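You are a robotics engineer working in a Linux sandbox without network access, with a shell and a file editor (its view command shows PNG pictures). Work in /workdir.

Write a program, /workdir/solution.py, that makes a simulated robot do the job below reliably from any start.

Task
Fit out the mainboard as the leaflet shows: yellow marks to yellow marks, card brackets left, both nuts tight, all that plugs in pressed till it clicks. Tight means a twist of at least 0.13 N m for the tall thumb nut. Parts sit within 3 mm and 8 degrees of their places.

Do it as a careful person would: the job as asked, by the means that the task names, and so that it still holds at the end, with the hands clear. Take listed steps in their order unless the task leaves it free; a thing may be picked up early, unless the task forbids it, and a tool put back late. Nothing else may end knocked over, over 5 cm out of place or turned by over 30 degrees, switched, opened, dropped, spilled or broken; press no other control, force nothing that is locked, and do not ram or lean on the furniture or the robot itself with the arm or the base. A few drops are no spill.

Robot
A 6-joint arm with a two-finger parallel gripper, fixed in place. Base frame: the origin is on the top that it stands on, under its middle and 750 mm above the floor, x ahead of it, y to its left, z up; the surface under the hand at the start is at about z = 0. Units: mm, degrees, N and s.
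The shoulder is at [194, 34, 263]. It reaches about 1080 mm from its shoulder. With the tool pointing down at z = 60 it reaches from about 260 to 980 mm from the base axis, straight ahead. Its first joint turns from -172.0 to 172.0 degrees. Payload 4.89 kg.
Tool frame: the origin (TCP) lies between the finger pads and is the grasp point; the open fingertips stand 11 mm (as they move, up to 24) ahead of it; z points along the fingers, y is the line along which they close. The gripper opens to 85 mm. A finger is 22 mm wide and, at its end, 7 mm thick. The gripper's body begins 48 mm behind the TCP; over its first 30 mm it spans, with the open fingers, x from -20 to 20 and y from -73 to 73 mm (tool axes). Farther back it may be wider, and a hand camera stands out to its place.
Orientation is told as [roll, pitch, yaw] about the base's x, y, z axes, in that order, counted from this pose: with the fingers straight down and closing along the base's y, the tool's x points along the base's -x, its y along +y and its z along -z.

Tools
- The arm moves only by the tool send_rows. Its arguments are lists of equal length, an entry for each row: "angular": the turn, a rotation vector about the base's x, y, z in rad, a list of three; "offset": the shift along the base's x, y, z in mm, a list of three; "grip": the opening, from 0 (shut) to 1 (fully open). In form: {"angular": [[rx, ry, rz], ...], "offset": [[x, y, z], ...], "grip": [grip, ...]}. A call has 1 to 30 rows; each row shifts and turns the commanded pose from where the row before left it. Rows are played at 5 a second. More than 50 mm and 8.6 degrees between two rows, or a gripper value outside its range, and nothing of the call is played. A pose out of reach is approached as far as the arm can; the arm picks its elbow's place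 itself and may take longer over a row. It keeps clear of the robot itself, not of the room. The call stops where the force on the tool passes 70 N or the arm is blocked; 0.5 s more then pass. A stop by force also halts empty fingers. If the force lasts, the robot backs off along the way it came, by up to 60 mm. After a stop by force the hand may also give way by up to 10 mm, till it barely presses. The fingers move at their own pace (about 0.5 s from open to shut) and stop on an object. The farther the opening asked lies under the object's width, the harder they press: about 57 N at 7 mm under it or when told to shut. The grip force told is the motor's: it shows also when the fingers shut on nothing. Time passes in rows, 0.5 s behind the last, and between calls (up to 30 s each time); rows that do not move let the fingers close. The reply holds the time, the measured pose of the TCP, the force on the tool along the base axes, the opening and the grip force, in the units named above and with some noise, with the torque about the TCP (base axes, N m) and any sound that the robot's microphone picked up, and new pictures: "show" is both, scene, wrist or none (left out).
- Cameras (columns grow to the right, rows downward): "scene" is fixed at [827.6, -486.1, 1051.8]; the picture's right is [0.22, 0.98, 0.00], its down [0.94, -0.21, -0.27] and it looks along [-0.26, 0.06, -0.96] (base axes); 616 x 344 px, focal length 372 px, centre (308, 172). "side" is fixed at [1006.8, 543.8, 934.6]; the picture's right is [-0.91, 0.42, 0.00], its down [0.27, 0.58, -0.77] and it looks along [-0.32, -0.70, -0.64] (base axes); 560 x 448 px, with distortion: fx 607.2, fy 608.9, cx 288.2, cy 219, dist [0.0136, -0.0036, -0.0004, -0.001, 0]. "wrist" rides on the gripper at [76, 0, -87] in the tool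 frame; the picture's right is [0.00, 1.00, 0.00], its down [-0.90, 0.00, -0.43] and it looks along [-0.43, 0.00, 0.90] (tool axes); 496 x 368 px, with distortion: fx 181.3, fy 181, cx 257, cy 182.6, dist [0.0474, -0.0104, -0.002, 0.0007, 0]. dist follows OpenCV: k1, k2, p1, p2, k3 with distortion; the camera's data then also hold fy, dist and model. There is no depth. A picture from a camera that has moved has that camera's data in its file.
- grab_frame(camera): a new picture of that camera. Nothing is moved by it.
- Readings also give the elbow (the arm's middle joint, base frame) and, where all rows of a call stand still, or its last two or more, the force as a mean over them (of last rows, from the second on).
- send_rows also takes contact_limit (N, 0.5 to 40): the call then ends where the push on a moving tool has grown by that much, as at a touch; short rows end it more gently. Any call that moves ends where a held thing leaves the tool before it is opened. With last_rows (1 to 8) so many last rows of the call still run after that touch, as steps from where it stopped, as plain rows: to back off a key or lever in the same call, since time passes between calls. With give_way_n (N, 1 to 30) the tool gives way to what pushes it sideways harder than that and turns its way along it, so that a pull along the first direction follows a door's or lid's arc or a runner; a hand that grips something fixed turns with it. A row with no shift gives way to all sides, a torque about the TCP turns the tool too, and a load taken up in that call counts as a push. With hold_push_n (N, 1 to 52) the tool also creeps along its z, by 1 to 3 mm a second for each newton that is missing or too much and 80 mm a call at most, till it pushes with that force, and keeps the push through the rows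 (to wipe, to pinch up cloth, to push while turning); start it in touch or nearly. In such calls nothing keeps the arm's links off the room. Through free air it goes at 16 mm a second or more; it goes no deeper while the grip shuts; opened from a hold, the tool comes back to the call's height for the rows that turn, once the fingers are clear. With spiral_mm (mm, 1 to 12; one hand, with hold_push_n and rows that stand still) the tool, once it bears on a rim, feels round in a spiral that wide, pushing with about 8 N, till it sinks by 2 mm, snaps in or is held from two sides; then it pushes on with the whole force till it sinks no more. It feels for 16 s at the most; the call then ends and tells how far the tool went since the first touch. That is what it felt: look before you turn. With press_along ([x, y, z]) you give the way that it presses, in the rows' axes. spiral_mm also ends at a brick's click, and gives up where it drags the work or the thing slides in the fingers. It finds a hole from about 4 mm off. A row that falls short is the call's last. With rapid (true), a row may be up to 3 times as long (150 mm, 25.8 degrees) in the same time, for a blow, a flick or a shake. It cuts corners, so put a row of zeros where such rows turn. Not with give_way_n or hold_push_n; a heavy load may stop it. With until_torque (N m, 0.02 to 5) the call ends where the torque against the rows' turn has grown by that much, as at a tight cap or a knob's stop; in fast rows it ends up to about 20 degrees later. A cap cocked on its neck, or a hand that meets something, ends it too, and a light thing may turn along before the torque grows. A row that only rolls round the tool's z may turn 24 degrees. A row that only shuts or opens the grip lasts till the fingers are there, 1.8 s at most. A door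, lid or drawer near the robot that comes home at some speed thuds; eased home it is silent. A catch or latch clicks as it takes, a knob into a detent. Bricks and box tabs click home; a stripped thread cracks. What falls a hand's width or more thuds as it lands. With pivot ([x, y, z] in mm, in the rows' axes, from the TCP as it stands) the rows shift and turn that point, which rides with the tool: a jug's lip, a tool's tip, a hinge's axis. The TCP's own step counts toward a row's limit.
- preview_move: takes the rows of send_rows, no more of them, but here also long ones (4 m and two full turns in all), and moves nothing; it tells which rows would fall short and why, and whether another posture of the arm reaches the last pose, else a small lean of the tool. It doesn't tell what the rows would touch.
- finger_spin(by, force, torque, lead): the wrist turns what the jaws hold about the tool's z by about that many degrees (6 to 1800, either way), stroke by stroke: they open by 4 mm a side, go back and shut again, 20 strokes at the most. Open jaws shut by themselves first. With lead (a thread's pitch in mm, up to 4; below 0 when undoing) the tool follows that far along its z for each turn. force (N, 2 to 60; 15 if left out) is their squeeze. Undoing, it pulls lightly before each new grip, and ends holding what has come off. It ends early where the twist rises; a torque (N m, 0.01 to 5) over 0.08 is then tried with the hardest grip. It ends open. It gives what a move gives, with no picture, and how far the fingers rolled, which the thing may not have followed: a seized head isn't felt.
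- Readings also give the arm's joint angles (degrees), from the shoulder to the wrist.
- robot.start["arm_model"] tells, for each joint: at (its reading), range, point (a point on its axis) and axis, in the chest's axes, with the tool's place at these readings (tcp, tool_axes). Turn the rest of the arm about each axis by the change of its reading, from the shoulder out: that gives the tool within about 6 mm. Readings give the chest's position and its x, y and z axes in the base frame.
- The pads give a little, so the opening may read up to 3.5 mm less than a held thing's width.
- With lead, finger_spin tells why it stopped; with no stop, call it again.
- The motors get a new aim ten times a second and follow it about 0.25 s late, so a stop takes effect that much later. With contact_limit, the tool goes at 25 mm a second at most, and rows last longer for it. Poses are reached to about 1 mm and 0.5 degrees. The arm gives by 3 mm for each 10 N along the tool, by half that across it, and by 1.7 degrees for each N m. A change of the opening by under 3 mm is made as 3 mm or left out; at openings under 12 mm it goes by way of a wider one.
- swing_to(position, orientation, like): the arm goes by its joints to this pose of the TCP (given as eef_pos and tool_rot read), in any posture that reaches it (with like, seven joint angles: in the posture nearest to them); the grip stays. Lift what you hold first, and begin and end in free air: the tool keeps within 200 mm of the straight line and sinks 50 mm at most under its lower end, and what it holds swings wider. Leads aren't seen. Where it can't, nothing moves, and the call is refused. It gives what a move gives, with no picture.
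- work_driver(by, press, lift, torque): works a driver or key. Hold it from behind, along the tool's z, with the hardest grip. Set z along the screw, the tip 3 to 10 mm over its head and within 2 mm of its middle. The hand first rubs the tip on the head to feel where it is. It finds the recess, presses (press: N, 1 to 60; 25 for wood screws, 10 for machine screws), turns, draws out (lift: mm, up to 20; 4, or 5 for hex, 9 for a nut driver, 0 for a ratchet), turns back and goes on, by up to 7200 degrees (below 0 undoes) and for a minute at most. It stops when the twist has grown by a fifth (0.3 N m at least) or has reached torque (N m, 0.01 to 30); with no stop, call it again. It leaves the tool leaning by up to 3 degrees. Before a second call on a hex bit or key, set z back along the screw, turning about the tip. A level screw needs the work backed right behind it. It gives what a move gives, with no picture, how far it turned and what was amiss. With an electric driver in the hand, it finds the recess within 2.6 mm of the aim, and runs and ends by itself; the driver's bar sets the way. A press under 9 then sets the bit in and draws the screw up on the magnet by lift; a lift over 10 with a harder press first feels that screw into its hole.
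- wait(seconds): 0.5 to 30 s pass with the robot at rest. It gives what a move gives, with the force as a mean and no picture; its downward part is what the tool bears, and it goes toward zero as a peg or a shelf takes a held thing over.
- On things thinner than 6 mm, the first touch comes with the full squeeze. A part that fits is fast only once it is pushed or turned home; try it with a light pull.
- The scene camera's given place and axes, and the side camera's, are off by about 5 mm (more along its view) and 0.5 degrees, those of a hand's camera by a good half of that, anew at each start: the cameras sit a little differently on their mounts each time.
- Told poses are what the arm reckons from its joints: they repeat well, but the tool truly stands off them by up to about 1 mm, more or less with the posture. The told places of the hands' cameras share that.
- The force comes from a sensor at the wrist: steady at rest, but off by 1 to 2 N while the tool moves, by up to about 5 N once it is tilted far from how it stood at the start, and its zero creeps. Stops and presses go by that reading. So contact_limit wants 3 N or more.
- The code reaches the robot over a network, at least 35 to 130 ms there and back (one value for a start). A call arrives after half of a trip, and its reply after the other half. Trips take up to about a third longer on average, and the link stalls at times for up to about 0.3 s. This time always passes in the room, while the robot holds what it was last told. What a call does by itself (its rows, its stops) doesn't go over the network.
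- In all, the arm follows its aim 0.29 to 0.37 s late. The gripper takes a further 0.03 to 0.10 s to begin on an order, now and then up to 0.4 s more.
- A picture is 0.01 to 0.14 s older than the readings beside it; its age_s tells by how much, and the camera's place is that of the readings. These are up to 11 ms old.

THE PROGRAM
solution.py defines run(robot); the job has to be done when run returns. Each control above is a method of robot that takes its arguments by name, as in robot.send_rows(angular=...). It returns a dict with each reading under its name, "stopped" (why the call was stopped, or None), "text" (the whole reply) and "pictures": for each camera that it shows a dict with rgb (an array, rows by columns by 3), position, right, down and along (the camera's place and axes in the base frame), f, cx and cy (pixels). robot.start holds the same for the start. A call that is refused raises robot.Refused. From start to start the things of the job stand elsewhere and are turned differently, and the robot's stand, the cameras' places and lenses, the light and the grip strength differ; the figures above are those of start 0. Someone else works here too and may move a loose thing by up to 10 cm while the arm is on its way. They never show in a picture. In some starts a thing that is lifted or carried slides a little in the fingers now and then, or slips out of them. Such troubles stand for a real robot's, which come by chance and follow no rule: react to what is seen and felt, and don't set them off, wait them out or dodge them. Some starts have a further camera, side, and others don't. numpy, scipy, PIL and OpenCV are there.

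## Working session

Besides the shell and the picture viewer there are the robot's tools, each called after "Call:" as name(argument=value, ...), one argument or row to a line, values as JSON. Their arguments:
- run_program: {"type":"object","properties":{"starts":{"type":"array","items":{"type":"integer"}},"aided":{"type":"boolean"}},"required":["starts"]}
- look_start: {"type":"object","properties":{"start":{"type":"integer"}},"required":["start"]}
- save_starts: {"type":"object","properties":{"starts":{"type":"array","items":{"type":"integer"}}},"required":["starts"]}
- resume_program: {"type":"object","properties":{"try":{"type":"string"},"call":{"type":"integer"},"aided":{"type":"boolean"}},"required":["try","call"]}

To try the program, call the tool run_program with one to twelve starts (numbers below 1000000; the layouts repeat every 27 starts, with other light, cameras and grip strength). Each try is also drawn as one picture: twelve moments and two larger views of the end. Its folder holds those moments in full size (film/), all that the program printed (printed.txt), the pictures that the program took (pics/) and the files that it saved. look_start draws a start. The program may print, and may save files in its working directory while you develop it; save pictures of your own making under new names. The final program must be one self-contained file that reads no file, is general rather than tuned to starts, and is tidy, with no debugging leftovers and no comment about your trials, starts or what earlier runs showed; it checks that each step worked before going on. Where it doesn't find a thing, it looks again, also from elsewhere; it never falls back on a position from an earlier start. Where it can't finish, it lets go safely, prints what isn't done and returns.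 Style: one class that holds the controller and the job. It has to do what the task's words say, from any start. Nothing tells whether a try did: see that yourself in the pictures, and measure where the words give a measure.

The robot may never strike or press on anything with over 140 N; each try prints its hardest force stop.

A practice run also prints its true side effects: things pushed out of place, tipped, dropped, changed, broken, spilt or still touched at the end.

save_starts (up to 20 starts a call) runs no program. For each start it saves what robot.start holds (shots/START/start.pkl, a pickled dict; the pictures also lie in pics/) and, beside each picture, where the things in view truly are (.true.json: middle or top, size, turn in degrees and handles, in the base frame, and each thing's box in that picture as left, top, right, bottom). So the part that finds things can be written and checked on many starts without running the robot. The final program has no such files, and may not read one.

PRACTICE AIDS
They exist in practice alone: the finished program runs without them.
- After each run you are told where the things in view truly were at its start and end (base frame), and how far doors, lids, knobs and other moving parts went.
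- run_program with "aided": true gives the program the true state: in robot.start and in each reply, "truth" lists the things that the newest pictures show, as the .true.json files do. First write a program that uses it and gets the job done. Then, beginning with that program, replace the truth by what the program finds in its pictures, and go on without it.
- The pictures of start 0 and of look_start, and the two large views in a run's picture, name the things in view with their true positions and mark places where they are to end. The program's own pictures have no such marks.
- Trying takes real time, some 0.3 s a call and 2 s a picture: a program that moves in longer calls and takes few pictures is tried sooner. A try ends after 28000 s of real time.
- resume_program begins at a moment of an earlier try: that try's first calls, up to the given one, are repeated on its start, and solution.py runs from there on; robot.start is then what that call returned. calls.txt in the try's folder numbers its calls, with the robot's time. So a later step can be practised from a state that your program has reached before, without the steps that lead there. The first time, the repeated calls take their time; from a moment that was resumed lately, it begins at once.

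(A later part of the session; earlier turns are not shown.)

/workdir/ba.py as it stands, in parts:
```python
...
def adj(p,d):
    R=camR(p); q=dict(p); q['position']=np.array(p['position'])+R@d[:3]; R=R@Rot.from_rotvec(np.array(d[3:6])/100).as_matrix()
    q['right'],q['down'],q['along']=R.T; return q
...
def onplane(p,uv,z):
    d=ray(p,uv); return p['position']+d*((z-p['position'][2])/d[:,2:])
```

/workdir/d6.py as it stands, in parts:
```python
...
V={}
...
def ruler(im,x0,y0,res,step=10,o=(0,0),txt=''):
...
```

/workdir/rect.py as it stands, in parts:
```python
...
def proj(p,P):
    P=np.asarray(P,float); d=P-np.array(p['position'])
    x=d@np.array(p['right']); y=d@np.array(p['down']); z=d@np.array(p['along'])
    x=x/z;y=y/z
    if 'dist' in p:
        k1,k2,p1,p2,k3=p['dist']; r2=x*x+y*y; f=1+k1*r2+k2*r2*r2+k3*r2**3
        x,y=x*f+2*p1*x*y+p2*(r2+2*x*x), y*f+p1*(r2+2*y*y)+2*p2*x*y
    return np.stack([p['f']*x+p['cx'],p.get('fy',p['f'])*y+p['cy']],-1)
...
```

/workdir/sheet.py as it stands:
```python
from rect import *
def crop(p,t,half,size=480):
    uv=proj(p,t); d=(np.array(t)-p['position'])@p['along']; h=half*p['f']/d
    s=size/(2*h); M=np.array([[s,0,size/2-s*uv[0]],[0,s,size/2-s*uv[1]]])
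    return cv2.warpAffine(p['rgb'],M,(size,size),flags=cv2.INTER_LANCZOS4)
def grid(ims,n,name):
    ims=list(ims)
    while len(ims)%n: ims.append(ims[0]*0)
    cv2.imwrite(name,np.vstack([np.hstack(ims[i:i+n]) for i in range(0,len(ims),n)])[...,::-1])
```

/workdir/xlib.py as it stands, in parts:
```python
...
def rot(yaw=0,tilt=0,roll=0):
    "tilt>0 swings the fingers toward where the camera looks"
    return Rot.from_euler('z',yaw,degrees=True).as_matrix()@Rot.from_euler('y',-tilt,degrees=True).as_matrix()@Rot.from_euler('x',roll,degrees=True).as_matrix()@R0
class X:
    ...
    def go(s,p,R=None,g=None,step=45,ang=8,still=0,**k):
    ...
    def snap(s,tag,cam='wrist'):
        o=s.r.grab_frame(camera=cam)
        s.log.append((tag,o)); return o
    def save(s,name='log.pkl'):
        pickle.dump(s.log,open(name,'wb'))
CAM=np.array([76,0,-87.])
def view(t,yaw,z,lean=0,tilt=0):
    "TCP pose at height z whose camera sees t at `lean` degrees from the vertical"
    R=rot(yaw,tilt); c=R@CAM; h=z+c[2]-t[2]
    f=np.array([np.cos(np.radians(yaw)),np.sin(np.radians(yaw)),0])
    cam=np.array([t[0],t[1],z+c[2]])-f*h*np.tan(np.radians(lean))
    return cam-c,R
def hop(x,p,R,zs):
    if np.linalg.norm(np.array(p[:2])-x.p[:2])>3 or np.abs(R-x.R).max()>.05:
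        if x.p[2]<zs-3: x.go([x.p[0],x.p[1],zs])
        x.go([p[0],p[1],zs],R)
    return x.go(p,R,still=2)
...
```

View /workdir/v/a.png

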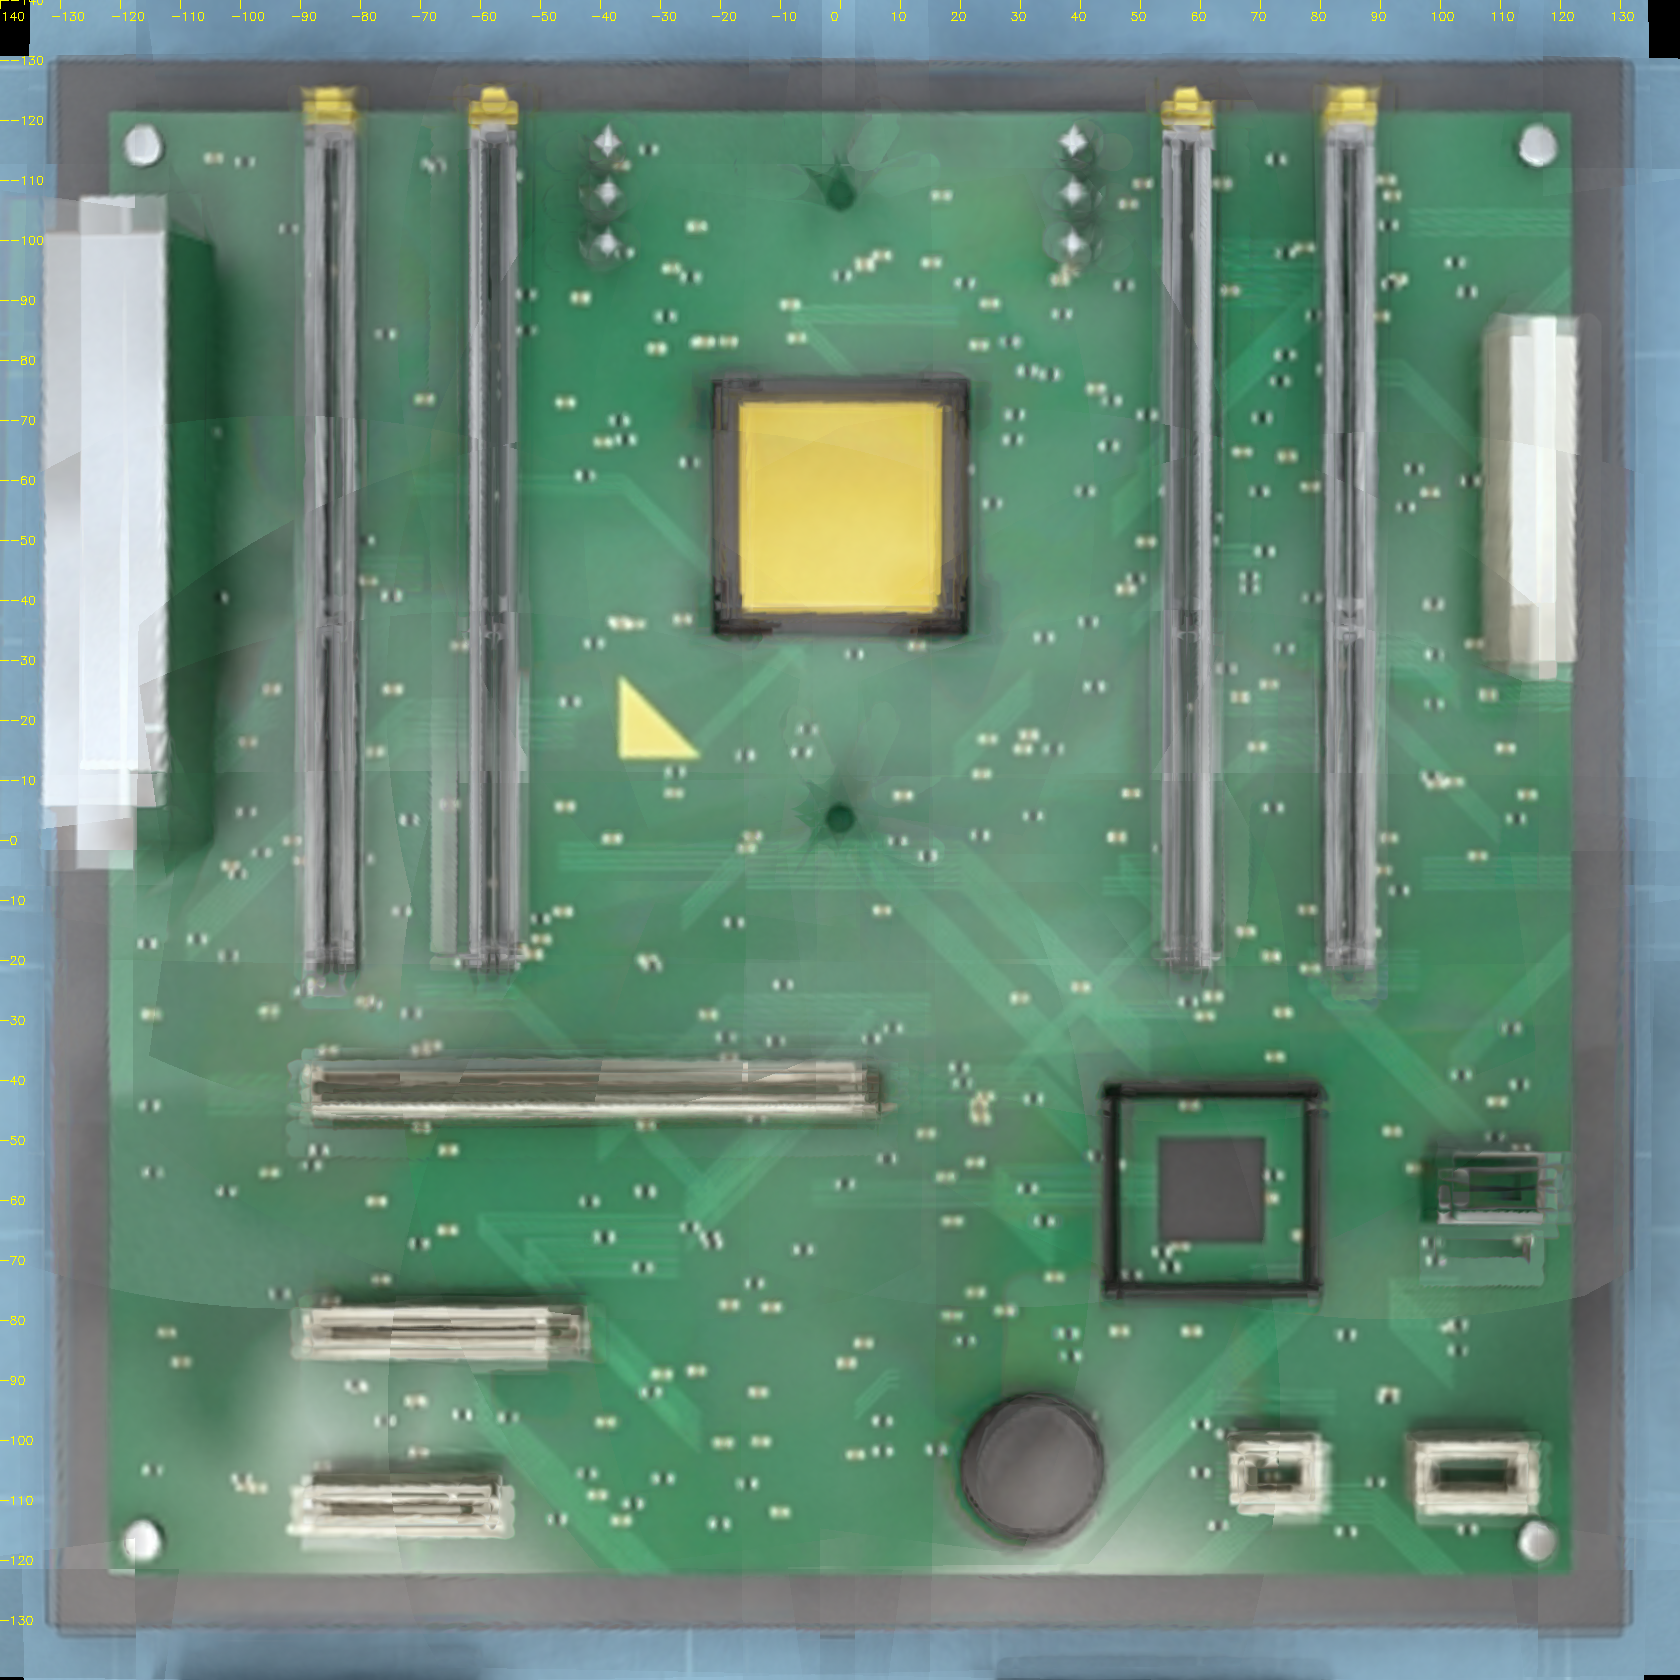

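```bash
cd /workdir
cat > solution.py <<'E'
import sys, os
sys.path.insert(0,'/workdir')
from xlib import *
def run(robot):
    x=X(robot)
    x.go([560,-300,300],rot(0),g=1)
    def shot(name,t,yaw,z,lean,tilt,zs=150):
        hop(x,*view(t,yaw,z,lean,tilt),zs); x.snap((name,yaw))
    shot('board',[546,-400,21],0,110,35,25)
    shot('board',[546,-400,21],0,110,0,-20)
    shot('low',[731,-490,20],0,85,55,30,120)
    shot('low',[731,-350,15],0,85,55,30,120)
    shot('low',[700,-170,15],0,75,55,30,120)
    shot('low',[661,-670,25],0,70,45,20,150)
    shot('lowram',[500,-100,30],90,85,55,30,150)
    shot('board',[546,-400,21],90,110,35,25)
    shot('low',[731,-350,15],90,75,55,30,150)
    shot('low',[731,-490,15],90,75,55,30,120)
    shot('lowcards',[500,-715,50],90,120,50,30,150)
    x.go([x.p[0],x.p[1],200]); x.go([560,-300,200],rot(0))
    shot('lowram',[500,-100,30],-90,75,60,30,150)
    shot('lowplug',[636,-110,20],-90,80,55,30,120)
    shot('lowbeep',[390,-98,13],-90,70,55,30,120)
    shot('board',[546,-400,21],-90,110,35,25)
    shot('lowcards',[500,-715,50],-90,120,50,30,150)
    shot('low',[661,-640,25],-90,60,55,30,150)
    x.go([x.p[0],x.p[1],200]); x.go([600,-500,200],rot(-180))
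    shot('lowcards',[557,-733,50],-180,125,50,25,150)
    shot('lowcards',[446,-700,50],-180,130,40,15,150)
    shot('board',[546,-400,21],-180,110,35,25)
    shot('lowb',[650,-320,25],-180,55,50,25,120)
    shot('lowb',[640,-470,25],-180,65,50,25,120)
    shot('lowplug',[636,-110,20],-180,85,55,30,150)
    shot('lowbeep',[390,-98,13],-180,80,35,10,120)
    x.go([x.p[0],x.p[1],200])
    x.go([560,-30,200],rot(-90));x.go([600,-20,200],rot(0))
    # finger length against opening: touch the bare mat
    for g in (1,.7,.5,.3,.15,0):
        x.go([700,-10,50],rot(0),g=g,still=4); x.snap(('fingers',g))
        r=x.go([700,-10,10],step=2,contact_limit=4); 
        r2=x.go(x.p,still=3)
        print(g,r['grip_width'],r['eef_pos'],r['wrist_force'],r2['eef_pos'],r2['wrist_force'])
        x.go([700,-10,50])
    print(r['text'])
    x.save()
E
```

```text
(no output)
```

Call:
run_program(
  starts=[6],
)

```text
start 6: the program ran to its end; ended at 171 s after 130 calls; force stops 0; side effects: none; picture: runs/006_start6/film.png
truly, at the start (base frame, mm): mainboard middle [546.0, -400.0, 28.0], turned 90.0 degrees; processor middle [661.0, -729.0, 26.0], turned -180.0 degrees; socket frame middle [661.0, -670.0, 27.0], turned 90.0 degrees; heat sink middle [731.0, -490.0, 22.0], turned -180.0 degrees; spacer middle [392.0, -191.0, 13.0], turned 153.0 degrees; spacer middle [646.0, -231.0, 13.0], turned -70.0 degrees; memory stick middle [501.0, -157.0, 32.0], turned 90.0 degrees; memory stick middle [501.0, -119.0, 32.0], turned 90.0 degrees; memory stick middle [501.0, -81.0, 32.0], turned 90.0 degrees; memory stick middle [501.0, -43.0, 32.0], turned 90.0 degrees; graphics card middle [446.0, -701.0, 52.0], turned 90.0 degrees; sound card middle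 [502.0, -713.0, 52.0], turned 90.0 degrees; network card middle [557.0, -733.0, 52.0], turned 90.0 degrees; beeper middle [390.0, -98.0, 13.0], turned 138.0 degrees; power switch middle [671.0, -128.0, 13.0], turned 173.0 degrees; boot stick middle [636.0, -85.0, 36.0], turned 90.0 degrees
truly, at the end (base frame, mm): mainboard middle [546.0, -400.0, 28.0], turned 90.0 degrees; processor middle [661.0, -729.0, 26.0], turned -180.0 degrees; socket frame middle [661.0, -670.0, 27.0], turned 90.0 degrees; heat sink middle [731.0, -490.0, 22.0], turned -180.0 degrees; spacer middle [392.0, -191.0, 13.0], turned 152.0 degrees; spacer middle [646.0, -231.0, 13.0], turned -70.0 degrees; memory stick middle [501.0, -157.0, 32.0], turned 90.0 degrees; memory stick middle [501.0, -119.0, 32.0], turned 90.0 degrees; memory stick middle [501.0, -81.0, 32.0], turned 90.0 degrees; memory stick middle [501.0, -43.0, 32.0], turned 90.0 degrees; graphics card middle [446.0, -701.0, 52.0], turned 90.0 degrees; sound card middle [502.0, -713.0, 52.0], turned 90.0 degrees; network card middle [557.0, -733.0, 52.0], turned 90.0 degrees; beeper middle [390.0, -98.0, 14.0], turned 138.0 degrees; power switch middle [671.0, -128.0, 13.0], turned 173.0 degrees; boot stick middle [636.0, -85.0, 36.0], turned 90.0 degrees
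STOP stopped in row 20: the force on the tool changed by as much as was asked; the commanded pose now lies on the row's line, as far along as the tool got
1 85.2 [699.5, -9.6, 17.2] [-0.1, 1.2, 0.6] [699.5, -9.7, 17.3] [-0.3, 1.7, 0.2]
STOP stopped in row 16: the force on the tool changed by as much as was asked; the commanded pose now lies on the row's line, as far along as the tool got
0.7 60.1 [699.7, -9.9, 24.9] [0.1, 0.7, 0.6] [699.7, -9.8, 24.9] [-0.4, 1.0, 0.3]
STOP stopped in row 14: the force on the tool changed by as much as was asked; the commanded pose now lies on the row's line, as far along as the tool got
0.5 41.9 [701.1, -10.3, 28.2] [-0.1, 0.5, -0.5] [701.1, -10.2, 28.2] [-0.4, 0.6, -0.6]
STOP stopped in row 14: the force on the tool changed by as much as was asked; the commanded pose now lies on the row's line, as far along as the tool got
0.3 25.1 [700.2, -10.2, 29.7] [0.7, 0.3, 0.4] [700.2, -10.2, 29.7] [0.6, 0.4, 0.1]
STOP stopped in row 13: the force on the tool changed by as much as was asked; the commanded pose now lies on the row's line, as far along as the tool got
0.15 13.3 [700.5, -10.2, 30.2] [-0.2, 0.4, 0.3] [700.6, -10.2, 30.2] [-0.3, 0.2, 0.1]
STOP stopped in row 13: the force on the tool changed by as much as was asked; the commanded pose now lies on the row's line, as far along as the tool got
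0 0.0 [700.5, -10.0, 29.7] [-0.3, -0.2, 0.9] [700.5, -10.0, 29.7] [-0.2, -0.3, 0.1]
clock: 168.8
eef_pos: [700.5, -10.0, 29.7]
tool_rot: [-0.1, 0.0, -0.2]
wrist_force: [-0.3, -0.2, 0.9]
ft_torque: [0.0, -0.06, -0.02]
grip_width: 0.0
grip_force: 41.6
joint angles: [-12.9, 41.8, 0.0, 99.9, 141.8, 90.1, -12.7]
elbow: [337.9, -57.2, 580.1]
joints allow a turn about the tool's z of: [180.0, -160.0]
chest position: [0.0, 0.1, 263.0]
chest axes: [[1.0, 0.0, 0.0], [0.0, 1.0, 0.0], [0.0, 0.0, 1.0]]
stopped in row 13: the force on the tool changed by as much as was asked; the commanded pose now lies on the row's line, as far along as the tool got
```

```bash
cd /workdir; cat >> d6.py <<'E'
L2=pickle.load(open('runs/006_start6/log.pkl','rb'))
for t,o in L2: V.setdefault('t'+t[0] if t[0]=='board' else t[0],[]).append(adj(o['pictures']['wrist'],d))
E
python3 - <<'E'
from d6 import *
l=V['low']
grid([crop(l[0],[731,-490,22],70),crop(l[5],[731,-490,22],50),crop(l[1],[731,-350,15],45),crop(l[4],[731,-350,15],45),
 crop(l[2],[726,-150,20],60),crop(l[3],[661,-690,20],70),crop(l[6],[661,-620,20],35),crop(V['cell'][1],[661,-607,22],20),
 crop(V['lowplug'][0],[640,-105,25],45),crop(V['lowplug'][1],[636,-130,25],65),crop(V['lowbeep'][0],[390,-98,13],18),crop(V['beeper'][0],[390,-98,13],18)],4,'v/a.png')
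grid([crop(V['lowcards'][0],[500,-715,50],95,640),crop(V['lowcards'][1],[500,-715,50],95,640),crop(V['lowcards'][2],[520,-715,50],95,640),
 crop(V['lowram'][0],[500,-130,30],85,640),crop(V['lowb'][0],[640,-320,25],60,640),crop(V['lowb'][1],[620,-460,25],65,640)],3,'v/b.png')
E
```

```text
(no output)
```

View /workdir/v/a.png

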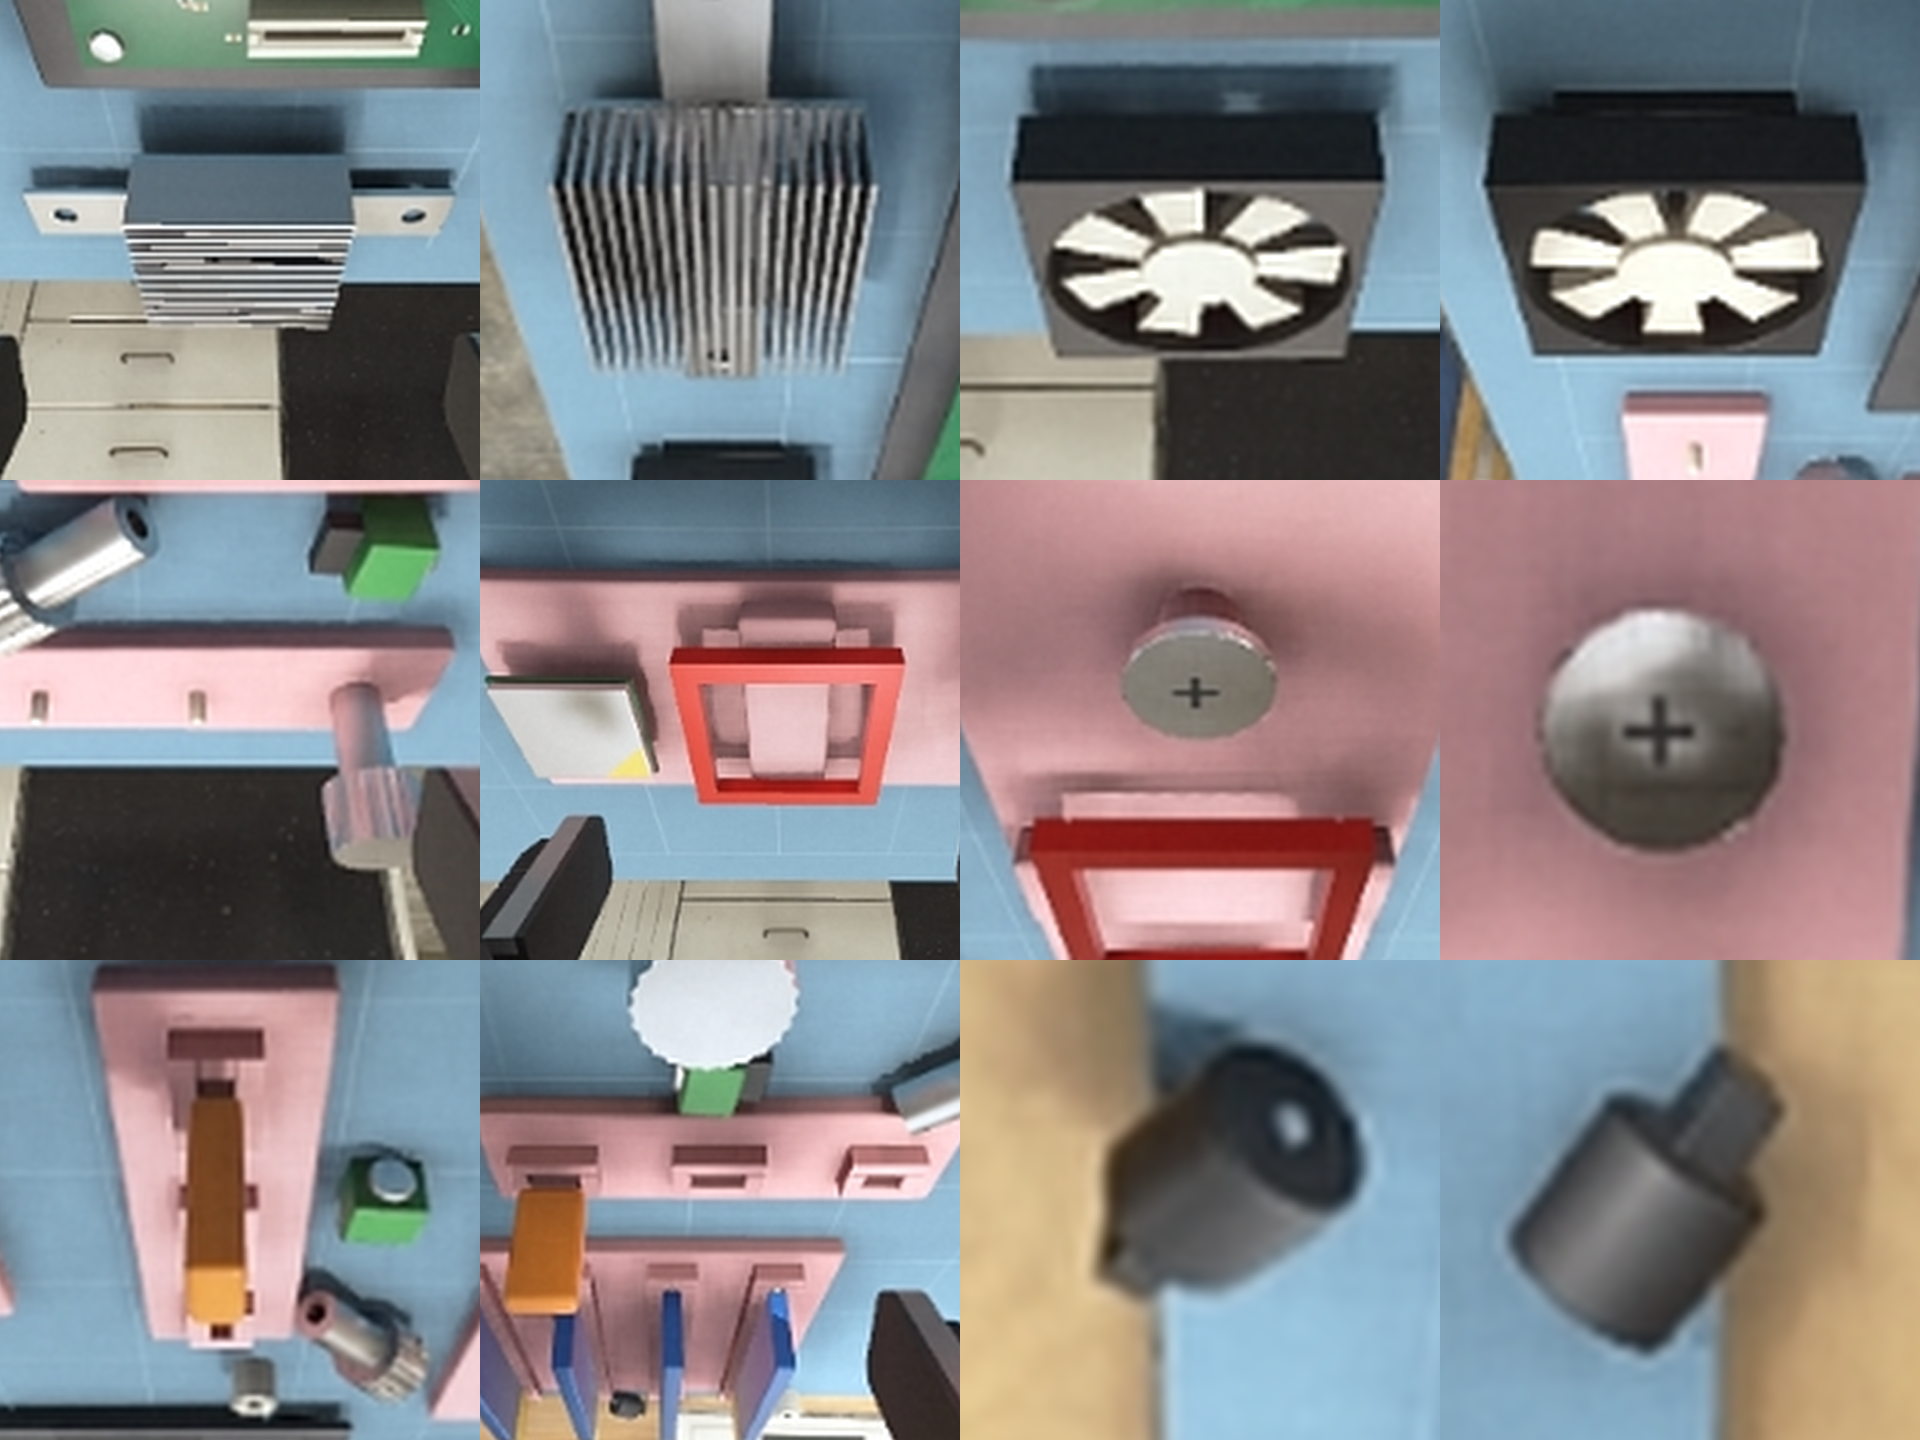

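View /workdir/v/b.png

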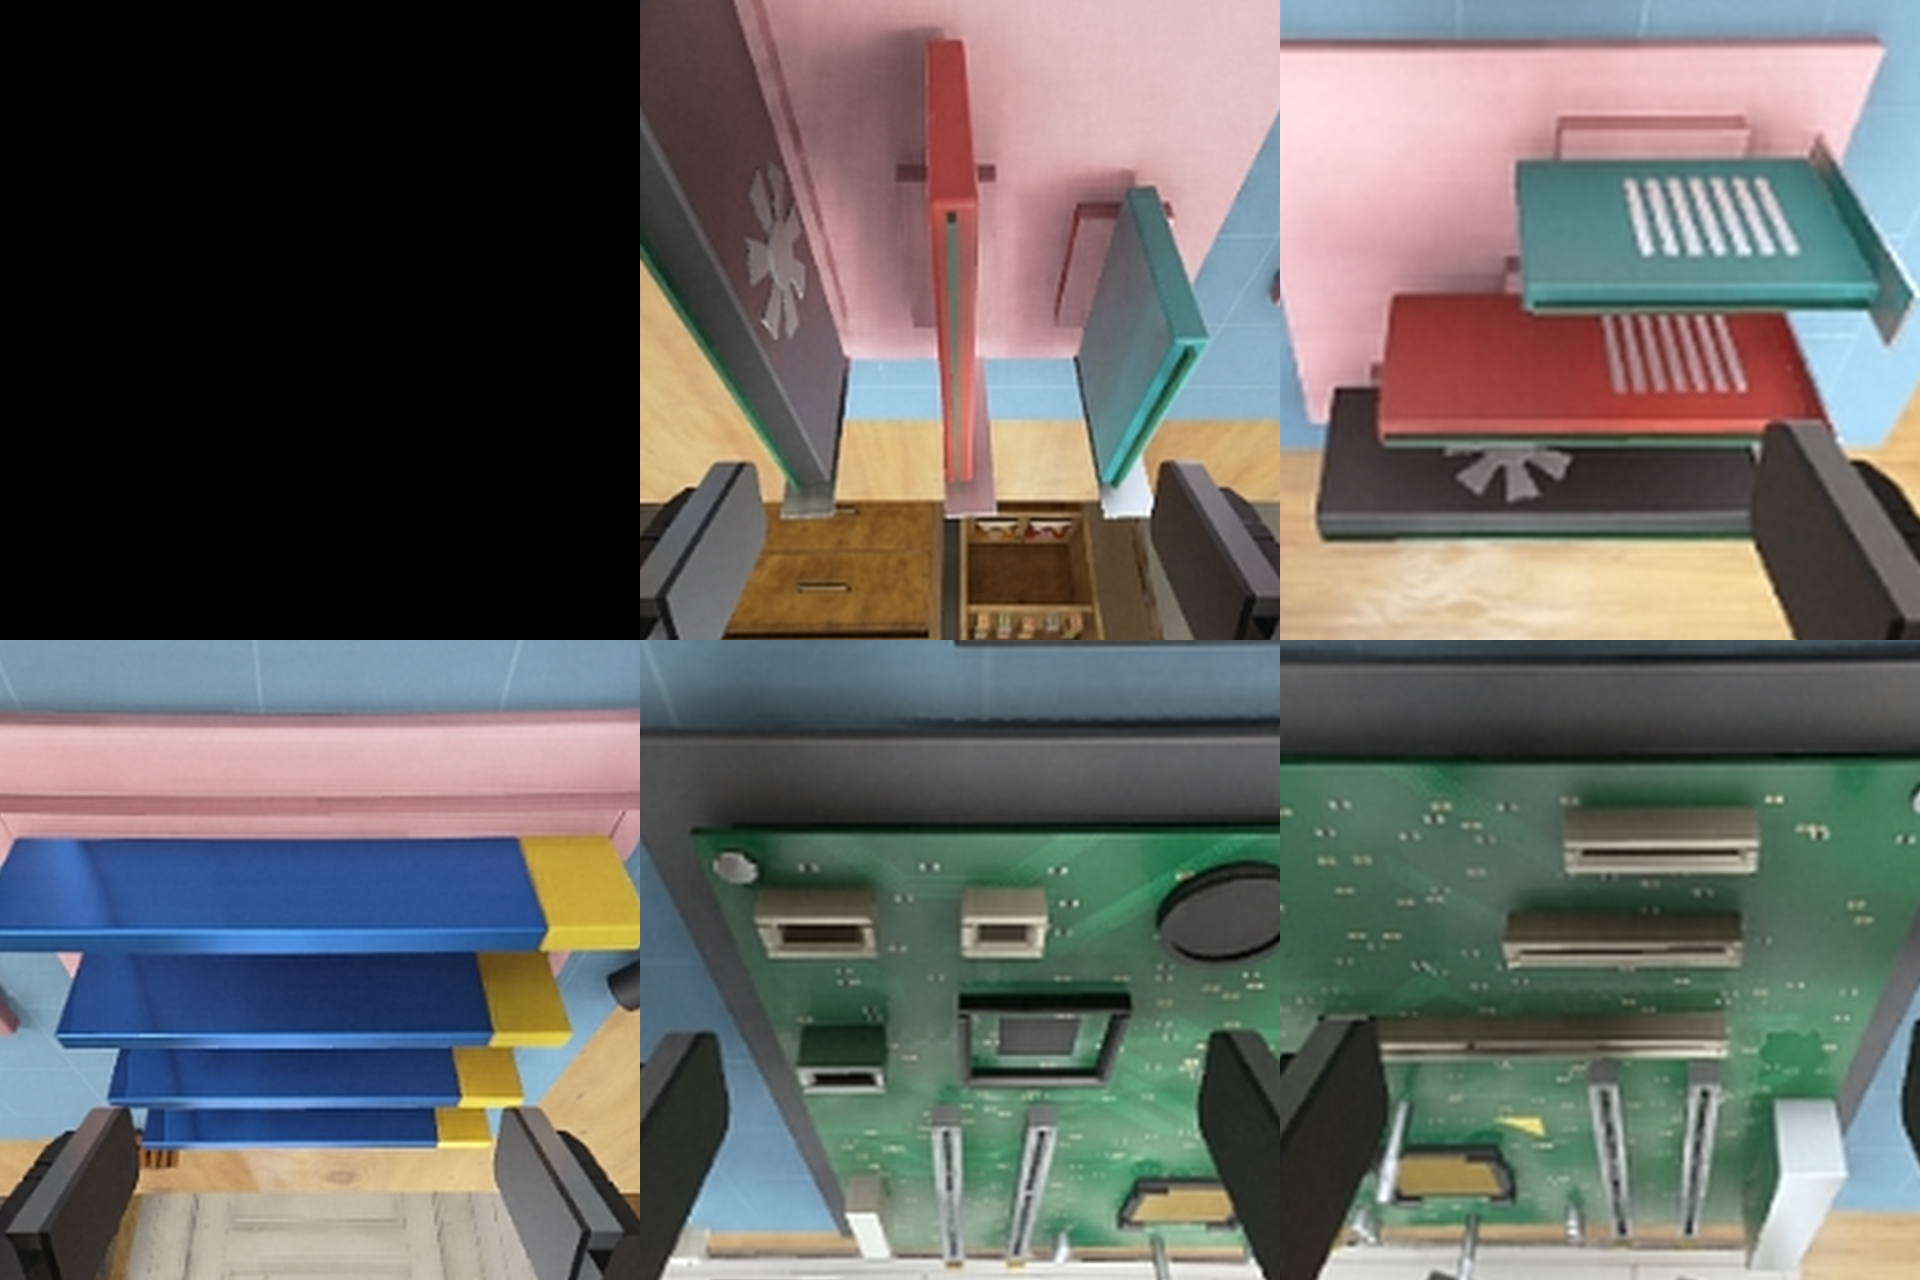

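```bash
cd /workdir
cat > solution.py <<'E'
import sys, os
sys.path.insert(0,'/workdir')
from xlib import *
def run(robot):
    x=X(robot)
    x.go([560,-300,300],rot(0),g=1)
    # gripper seen by the scene camera
    x.go([740,-250,600],rot(0,80)); print(x.o['eef_pos'],x.o['tool_rot'])
    for g in (1,.2):
        x.go(x.p,g=g,still=4); x.log.append(('pose',x.o)); x.snap(('grip',g),'scene')
    R=x.R@Rot.from_euler('z',90,degrees=True).as_matrix()
    x.go(x.p,R,g=1,still=4); x.log.append(('pose',x.o)); x.snap(('grip',1),'scene')
    x.go([600,-300,300],rot(0))
    # fan and sink in the hand
    def grab(p,yaw,w,name):
        hop(x,[p[0],p[1],90],rot(yaw),90); x.go(p,step=15,still=2); r=x.go(x.p,g=w/85,still=4); print(name,r['grip_width'],r['grip_force'],r['wrist_force'])
        x.go([p[0],p[1],120],step=20,still=3); print(x.o['wrist_force']); x.log.append(('pose',x.o)); x.snap((name,yaw))
        x.go([p[0],p[1],p[2]+.5],step=15,still=2); x.go(x.p,g=1,still=4); x.go([p[0],p[1],90])
    grab([731,-350,39],0,53,'fanhand')
    grab([731,-350,39],-90,53,'fanhand')
    grab([731,-490,47],-90,49,'sinkhand')
    x.go([600,-400,200],rot(-180))
    n=np.array([.87,0,.49]); up=np.array([-.49,0,.87])
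    R=rot(180,55)
    x.go([500,-450,300],R)
    for s_,y in ((115,-560),(115,-520),(45,-430),(45,-310),(205,-450),(130,-340)):
        c=np.array([345,y,0])+up*s_+n*125-up*0
        p=c-R@CAM
        r=x.go(p,R,step=30,still=2,contact_limit=None) if False else x.go(p,R,step=30,still=2); print(p,r['eef_pos'],r['wrist_force'])
        x.snap(('leaf',0))
    x.go([500,-450,300],R)
    x.save()
E
python3 - <<'E'
import sys; sys.path.insert(0,'/workdir')
from xlib import *
from rect import *
R=rot(180,55); n=np.array([.87,0,.49]); up=np.array([-.49,0,.87])
print(125-(R@CAM)@n, -(R@CAM)@up, R[:,2]@n)
d=pickle.load(open('shots/6/start.pkl','rb'))['pictures']
cv2.imwrite('v/a.png',np.hstack([cv2.resize(d['scene']['rgb'],None,fx=1.5,fy=1.5),cv2.resize(d['side']['rgb'],(645,516))])[...,::-1])
E
```

```text
31.127166443912003 67.02877083873013 -0.9937147323434354
```

View /workdir/v/a.png

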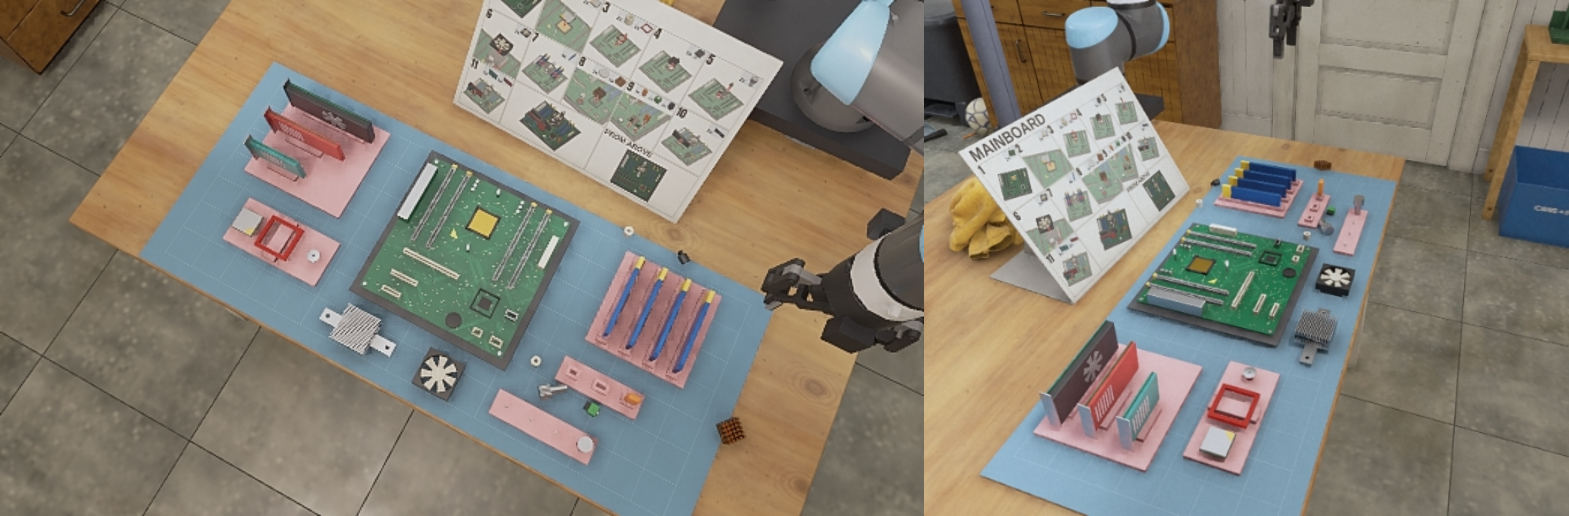

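```bash
cd /workdir; python3 - <<'E'
from ba import *
d=pickle.load(open('shots/6/start.pkl','rb'))['pictures']
print(onplane(d['scene'],np.array([[454,103],[678,222]])/1.5,0))
k=560/645
print(tri([(d['scene'],(783/1.5,62/1.5)),(d['side'],((1118-924)*k,67*k))]))
E
```

```text
[[ 298.91392646 -558.42266764    0.        ]
 [ 322.58144361 -134.58347878    0.        ]]
[ 192.21568755 -127.03832551  271.56022281]
```

```bash
cd /workdir; python3 - <<'E'
s=open('solution.py').read()
i=s.index("    n=np.array([.87"); 
s=s[:i]+'''    Z=Rot.from_euler('z',-3.2,degrees=True).as_matrix()
    n=Z@np.array([.9,0,.43]); up=Z@np.array([-.43,0,.9]); side=Z@np.array([0,1.,0])
    R=rot(176.8,70)
    x.go([500,-450,300],R)
    for s_,y in ((225,285),(130,42),(130,290),(75,170),(75,325)):
        c=np.array([299,-558,0])+side*y+up*(s_+15)+n*112
        p=c-R@CAM
        r=x.go(p,R,step=30,still=2); print(p,r['eef_pos'],r['wrist_force'])
        x.snap(('leaf',0))
    x.go([500,-450,300],R)
    x.save()
'''
s=s.replace("rot(176.8,70)","rot(176.8,50)").replace("n*112","n*122")
open('solution.py','w').write(s)
import sys; sys.path.insert(0,'/workdir')
from xlib import *
R=rot(180,50); n=np.array([.9,0,.43]); up=np.array([-.43,0,.9])
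print(122-(R@CAM)@n, -(R@CAM)@up, R[:,2]@n, up*90+n*122)
E
```

```text
19.039695523979518 51.731191772519146 -0.965838670972292 [ 71.1    0.   133.46]
```

Call:
run_program(
  starts=[6],
)

```text
start 6: the program ran to its end; ended at 84 s after 49 calls; force stops 0; side effects: none; picture: runs/007_start6/film.png
truly, at the start (base frame, mm): mainboard middle [546.0, -400.0, 28.0], turned 90.0 degrees; processor middle [661.0, -729.0, 26.0], turned -180.0 degrees; socket frame middle [661.0, -670.0, 27.0], turned 90.0 degrees; heat sink middle [731.0, -490.0, 22.0], turned -180.0 degrees; spacer middle [392.0, -191.0, 13.0], turned 153.0 degrees; spacer middle [646.0, -231.0, 13.0], turned -70.0 degrees; memory stick middle [501.0, -157.0, 32.0], turned 90.0 degrees; memory stick middle [501.0, -119.0, 32.0], turned 90.0 degrees; memory stick middle [501.0, -81.0, 32.0], turned 90.0 degrees; memory stick middle [501.0, -43.0, 32.0], turned 90.0 degrees; graphics card middle [446.0, -701.0, 52.0], turned 90.0 degrees; sound card middle [502.0, -713.0, 52.0], turned 90.0 degrees; network card middle [557.0, -733.0, 52.0], turned 90.0 degrees; beeper middle [390.0, -98.0, 13.0], turned 138.0 degrees; power switch middle [671.0, -128.0, 13.0], turned 173.0 degrees; boot stick middle [636.0, -85.0, 36.0], turned 90.0 degrees
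truly, at the end (base frame, mm): mainboard middle [546.0, -400.0, 28.0], turned 90.0 degrees; processor middle [661.0, -729.0, 26.0], turned -180.0 degrees; socket frame middle [661.0, -670.0, 27.0], turned 90.0 degrees; heat sink middle [731.0, -490.0, 22.0], turned -180.0 degrees; spacer middle [392.0, -191.0, 13.0], turned 153.0 degrees; spacer middle [646.0, -231.0, 13.0], turned -70.0 degrees; memory stick middle [501.0, -157.0, 32.0], turned 90.0 degrees; memory stick middle [501.0, -119.0, 32.0], turned 90.0 degrees; memory stick middle [501.0, -81.0, 32.0], turned 90.0 degrees; memory stick middle [501.0, -43.0, 32.0], turned 90.0 degrees; graphics card middle [446.0, -701.0, 52.0], turned 90.0 degrees; sound card middle [502.0, -713.0, 52.0], turned 90.0 degrees; network card middle [557.0, -733.0, 52.0], turned 90.0 degrees; beeper middle [390.0, -98.0, 13.0], turned 138.0 degrees; power switch middle [671.0, -128.0, 13.0], turned 173.0 degrees; boot stick middle [636.0, -85.0, 36.0], turned 90.0 degrees
[739.6, -249.0, 600.5] [-1.1, -80.1, 1.1]
fanhand 59.5 49.0 [-0.6, 0.6, 1.0]
[-0.1, 1.1, -0.9]
fanhand 59.5 48.7 [-1.3, 0.0, 0.3]
[0.6, 0.1, -1.4]
sinkhand 56.1 54.6 [0.2, -0.9, 0.7]
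[0.7, 0.2, -2.8]
[ 206.18120127 -267.36554731  270.75685563] [206.6, -267.3, 270.8] [4.2, -4.1, -2.3]
[ 233.40288077 -512.26696149  185.25685563] [233.5, -512.6, 185.7] [3.9, -4.2, -2.0]
[ 247.24661401 -264.65365197  185.25685563] [246.6, -264.8, 185.6] [4.3, -4.4, -1.8]
[ 264.16115748 -385.78672227  135.75685563] [264.6, -386.0, 135.5] [3.9, -3.4, -1.7]
[ 272.81349076 -231.02840382  135.75685563] [272.7, -231.0, 135.7] [3.3, -4.1, -1.8]
```

```bash
cd /workdir; python3 - <<'E'
from d6 import *
L=pickle.load(open('runs/007_start6/log.pkl','rb'))
R0=np.diag([-1.,1,-1]); ims=[]
for i in (0,2,4):
    o=L[i][1]; R=Rot.from_euler('xyz',o['tool_rot'],degrees=True).as_matrix()@R0; p=L[i+1][1]['pictures']['scene']
    Z,A=np.meshgrid(np.arange(-270,40,.5),np.arange(-160,160,.5),indexing='ij')
    P=np.array(o['eef_pos'])+Z[...,None]*R[:,2]+A[...,None]*R[:,1 if i<4 else 0]
    uv=proj(p,P).astype(np.float32); im=cv2.remap(p['rgb'],uv[...,0]-.5,uv[...,1]-.5,cv2.INTER_CUBIC)
    ims.append(ruler((255*(im/255)**.6).astype(np.uint8),-270,-160,.5,20)[:620,:640])
h=[cv2.resize(L[i][1]['pictures']['wrist']['rgb'][120:300,164:350],(640,620),interpolation=cv2.INTER_CUBIC) for i in (7,9,11)]
h=[(255*(im/255)**.6).astype(np.uint8) for im in h]
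grid(ims+h,3,'v/a.png')
Z=Rot.from_euler('z',-3.2,degrees=True).as_matrix(); up=Z@np.array([-.43,0,.9]); side=Z@np.array([0,1.,0])
ims=[]
for (s_,y),(t,o) in zip(((225,285),(130,42),(130,290),(45,170),(45,325)),L[12:]):
    p=adj(o['pictures']['wrist'],d); S,Y=np.meshgrid(np.linspace(s_+45,s_-45,640),np.linspace(y-45,y+45,640),indexing='ij')
    uv=proj(p,np.array([299,-558,0])+S[...,None]*up+Y[...,None]*side).astype(np.float32)
    im=cv2.remap(p['rgb'],uv[...,0]-.5,uv[...,1]-.5,cv2.INTER_LANCZOS4); ims.append((255*(im/255)**.7).astype(np.uint8))
grid(ims,3,'v/b.png')
E
```

```text
(no output)
```

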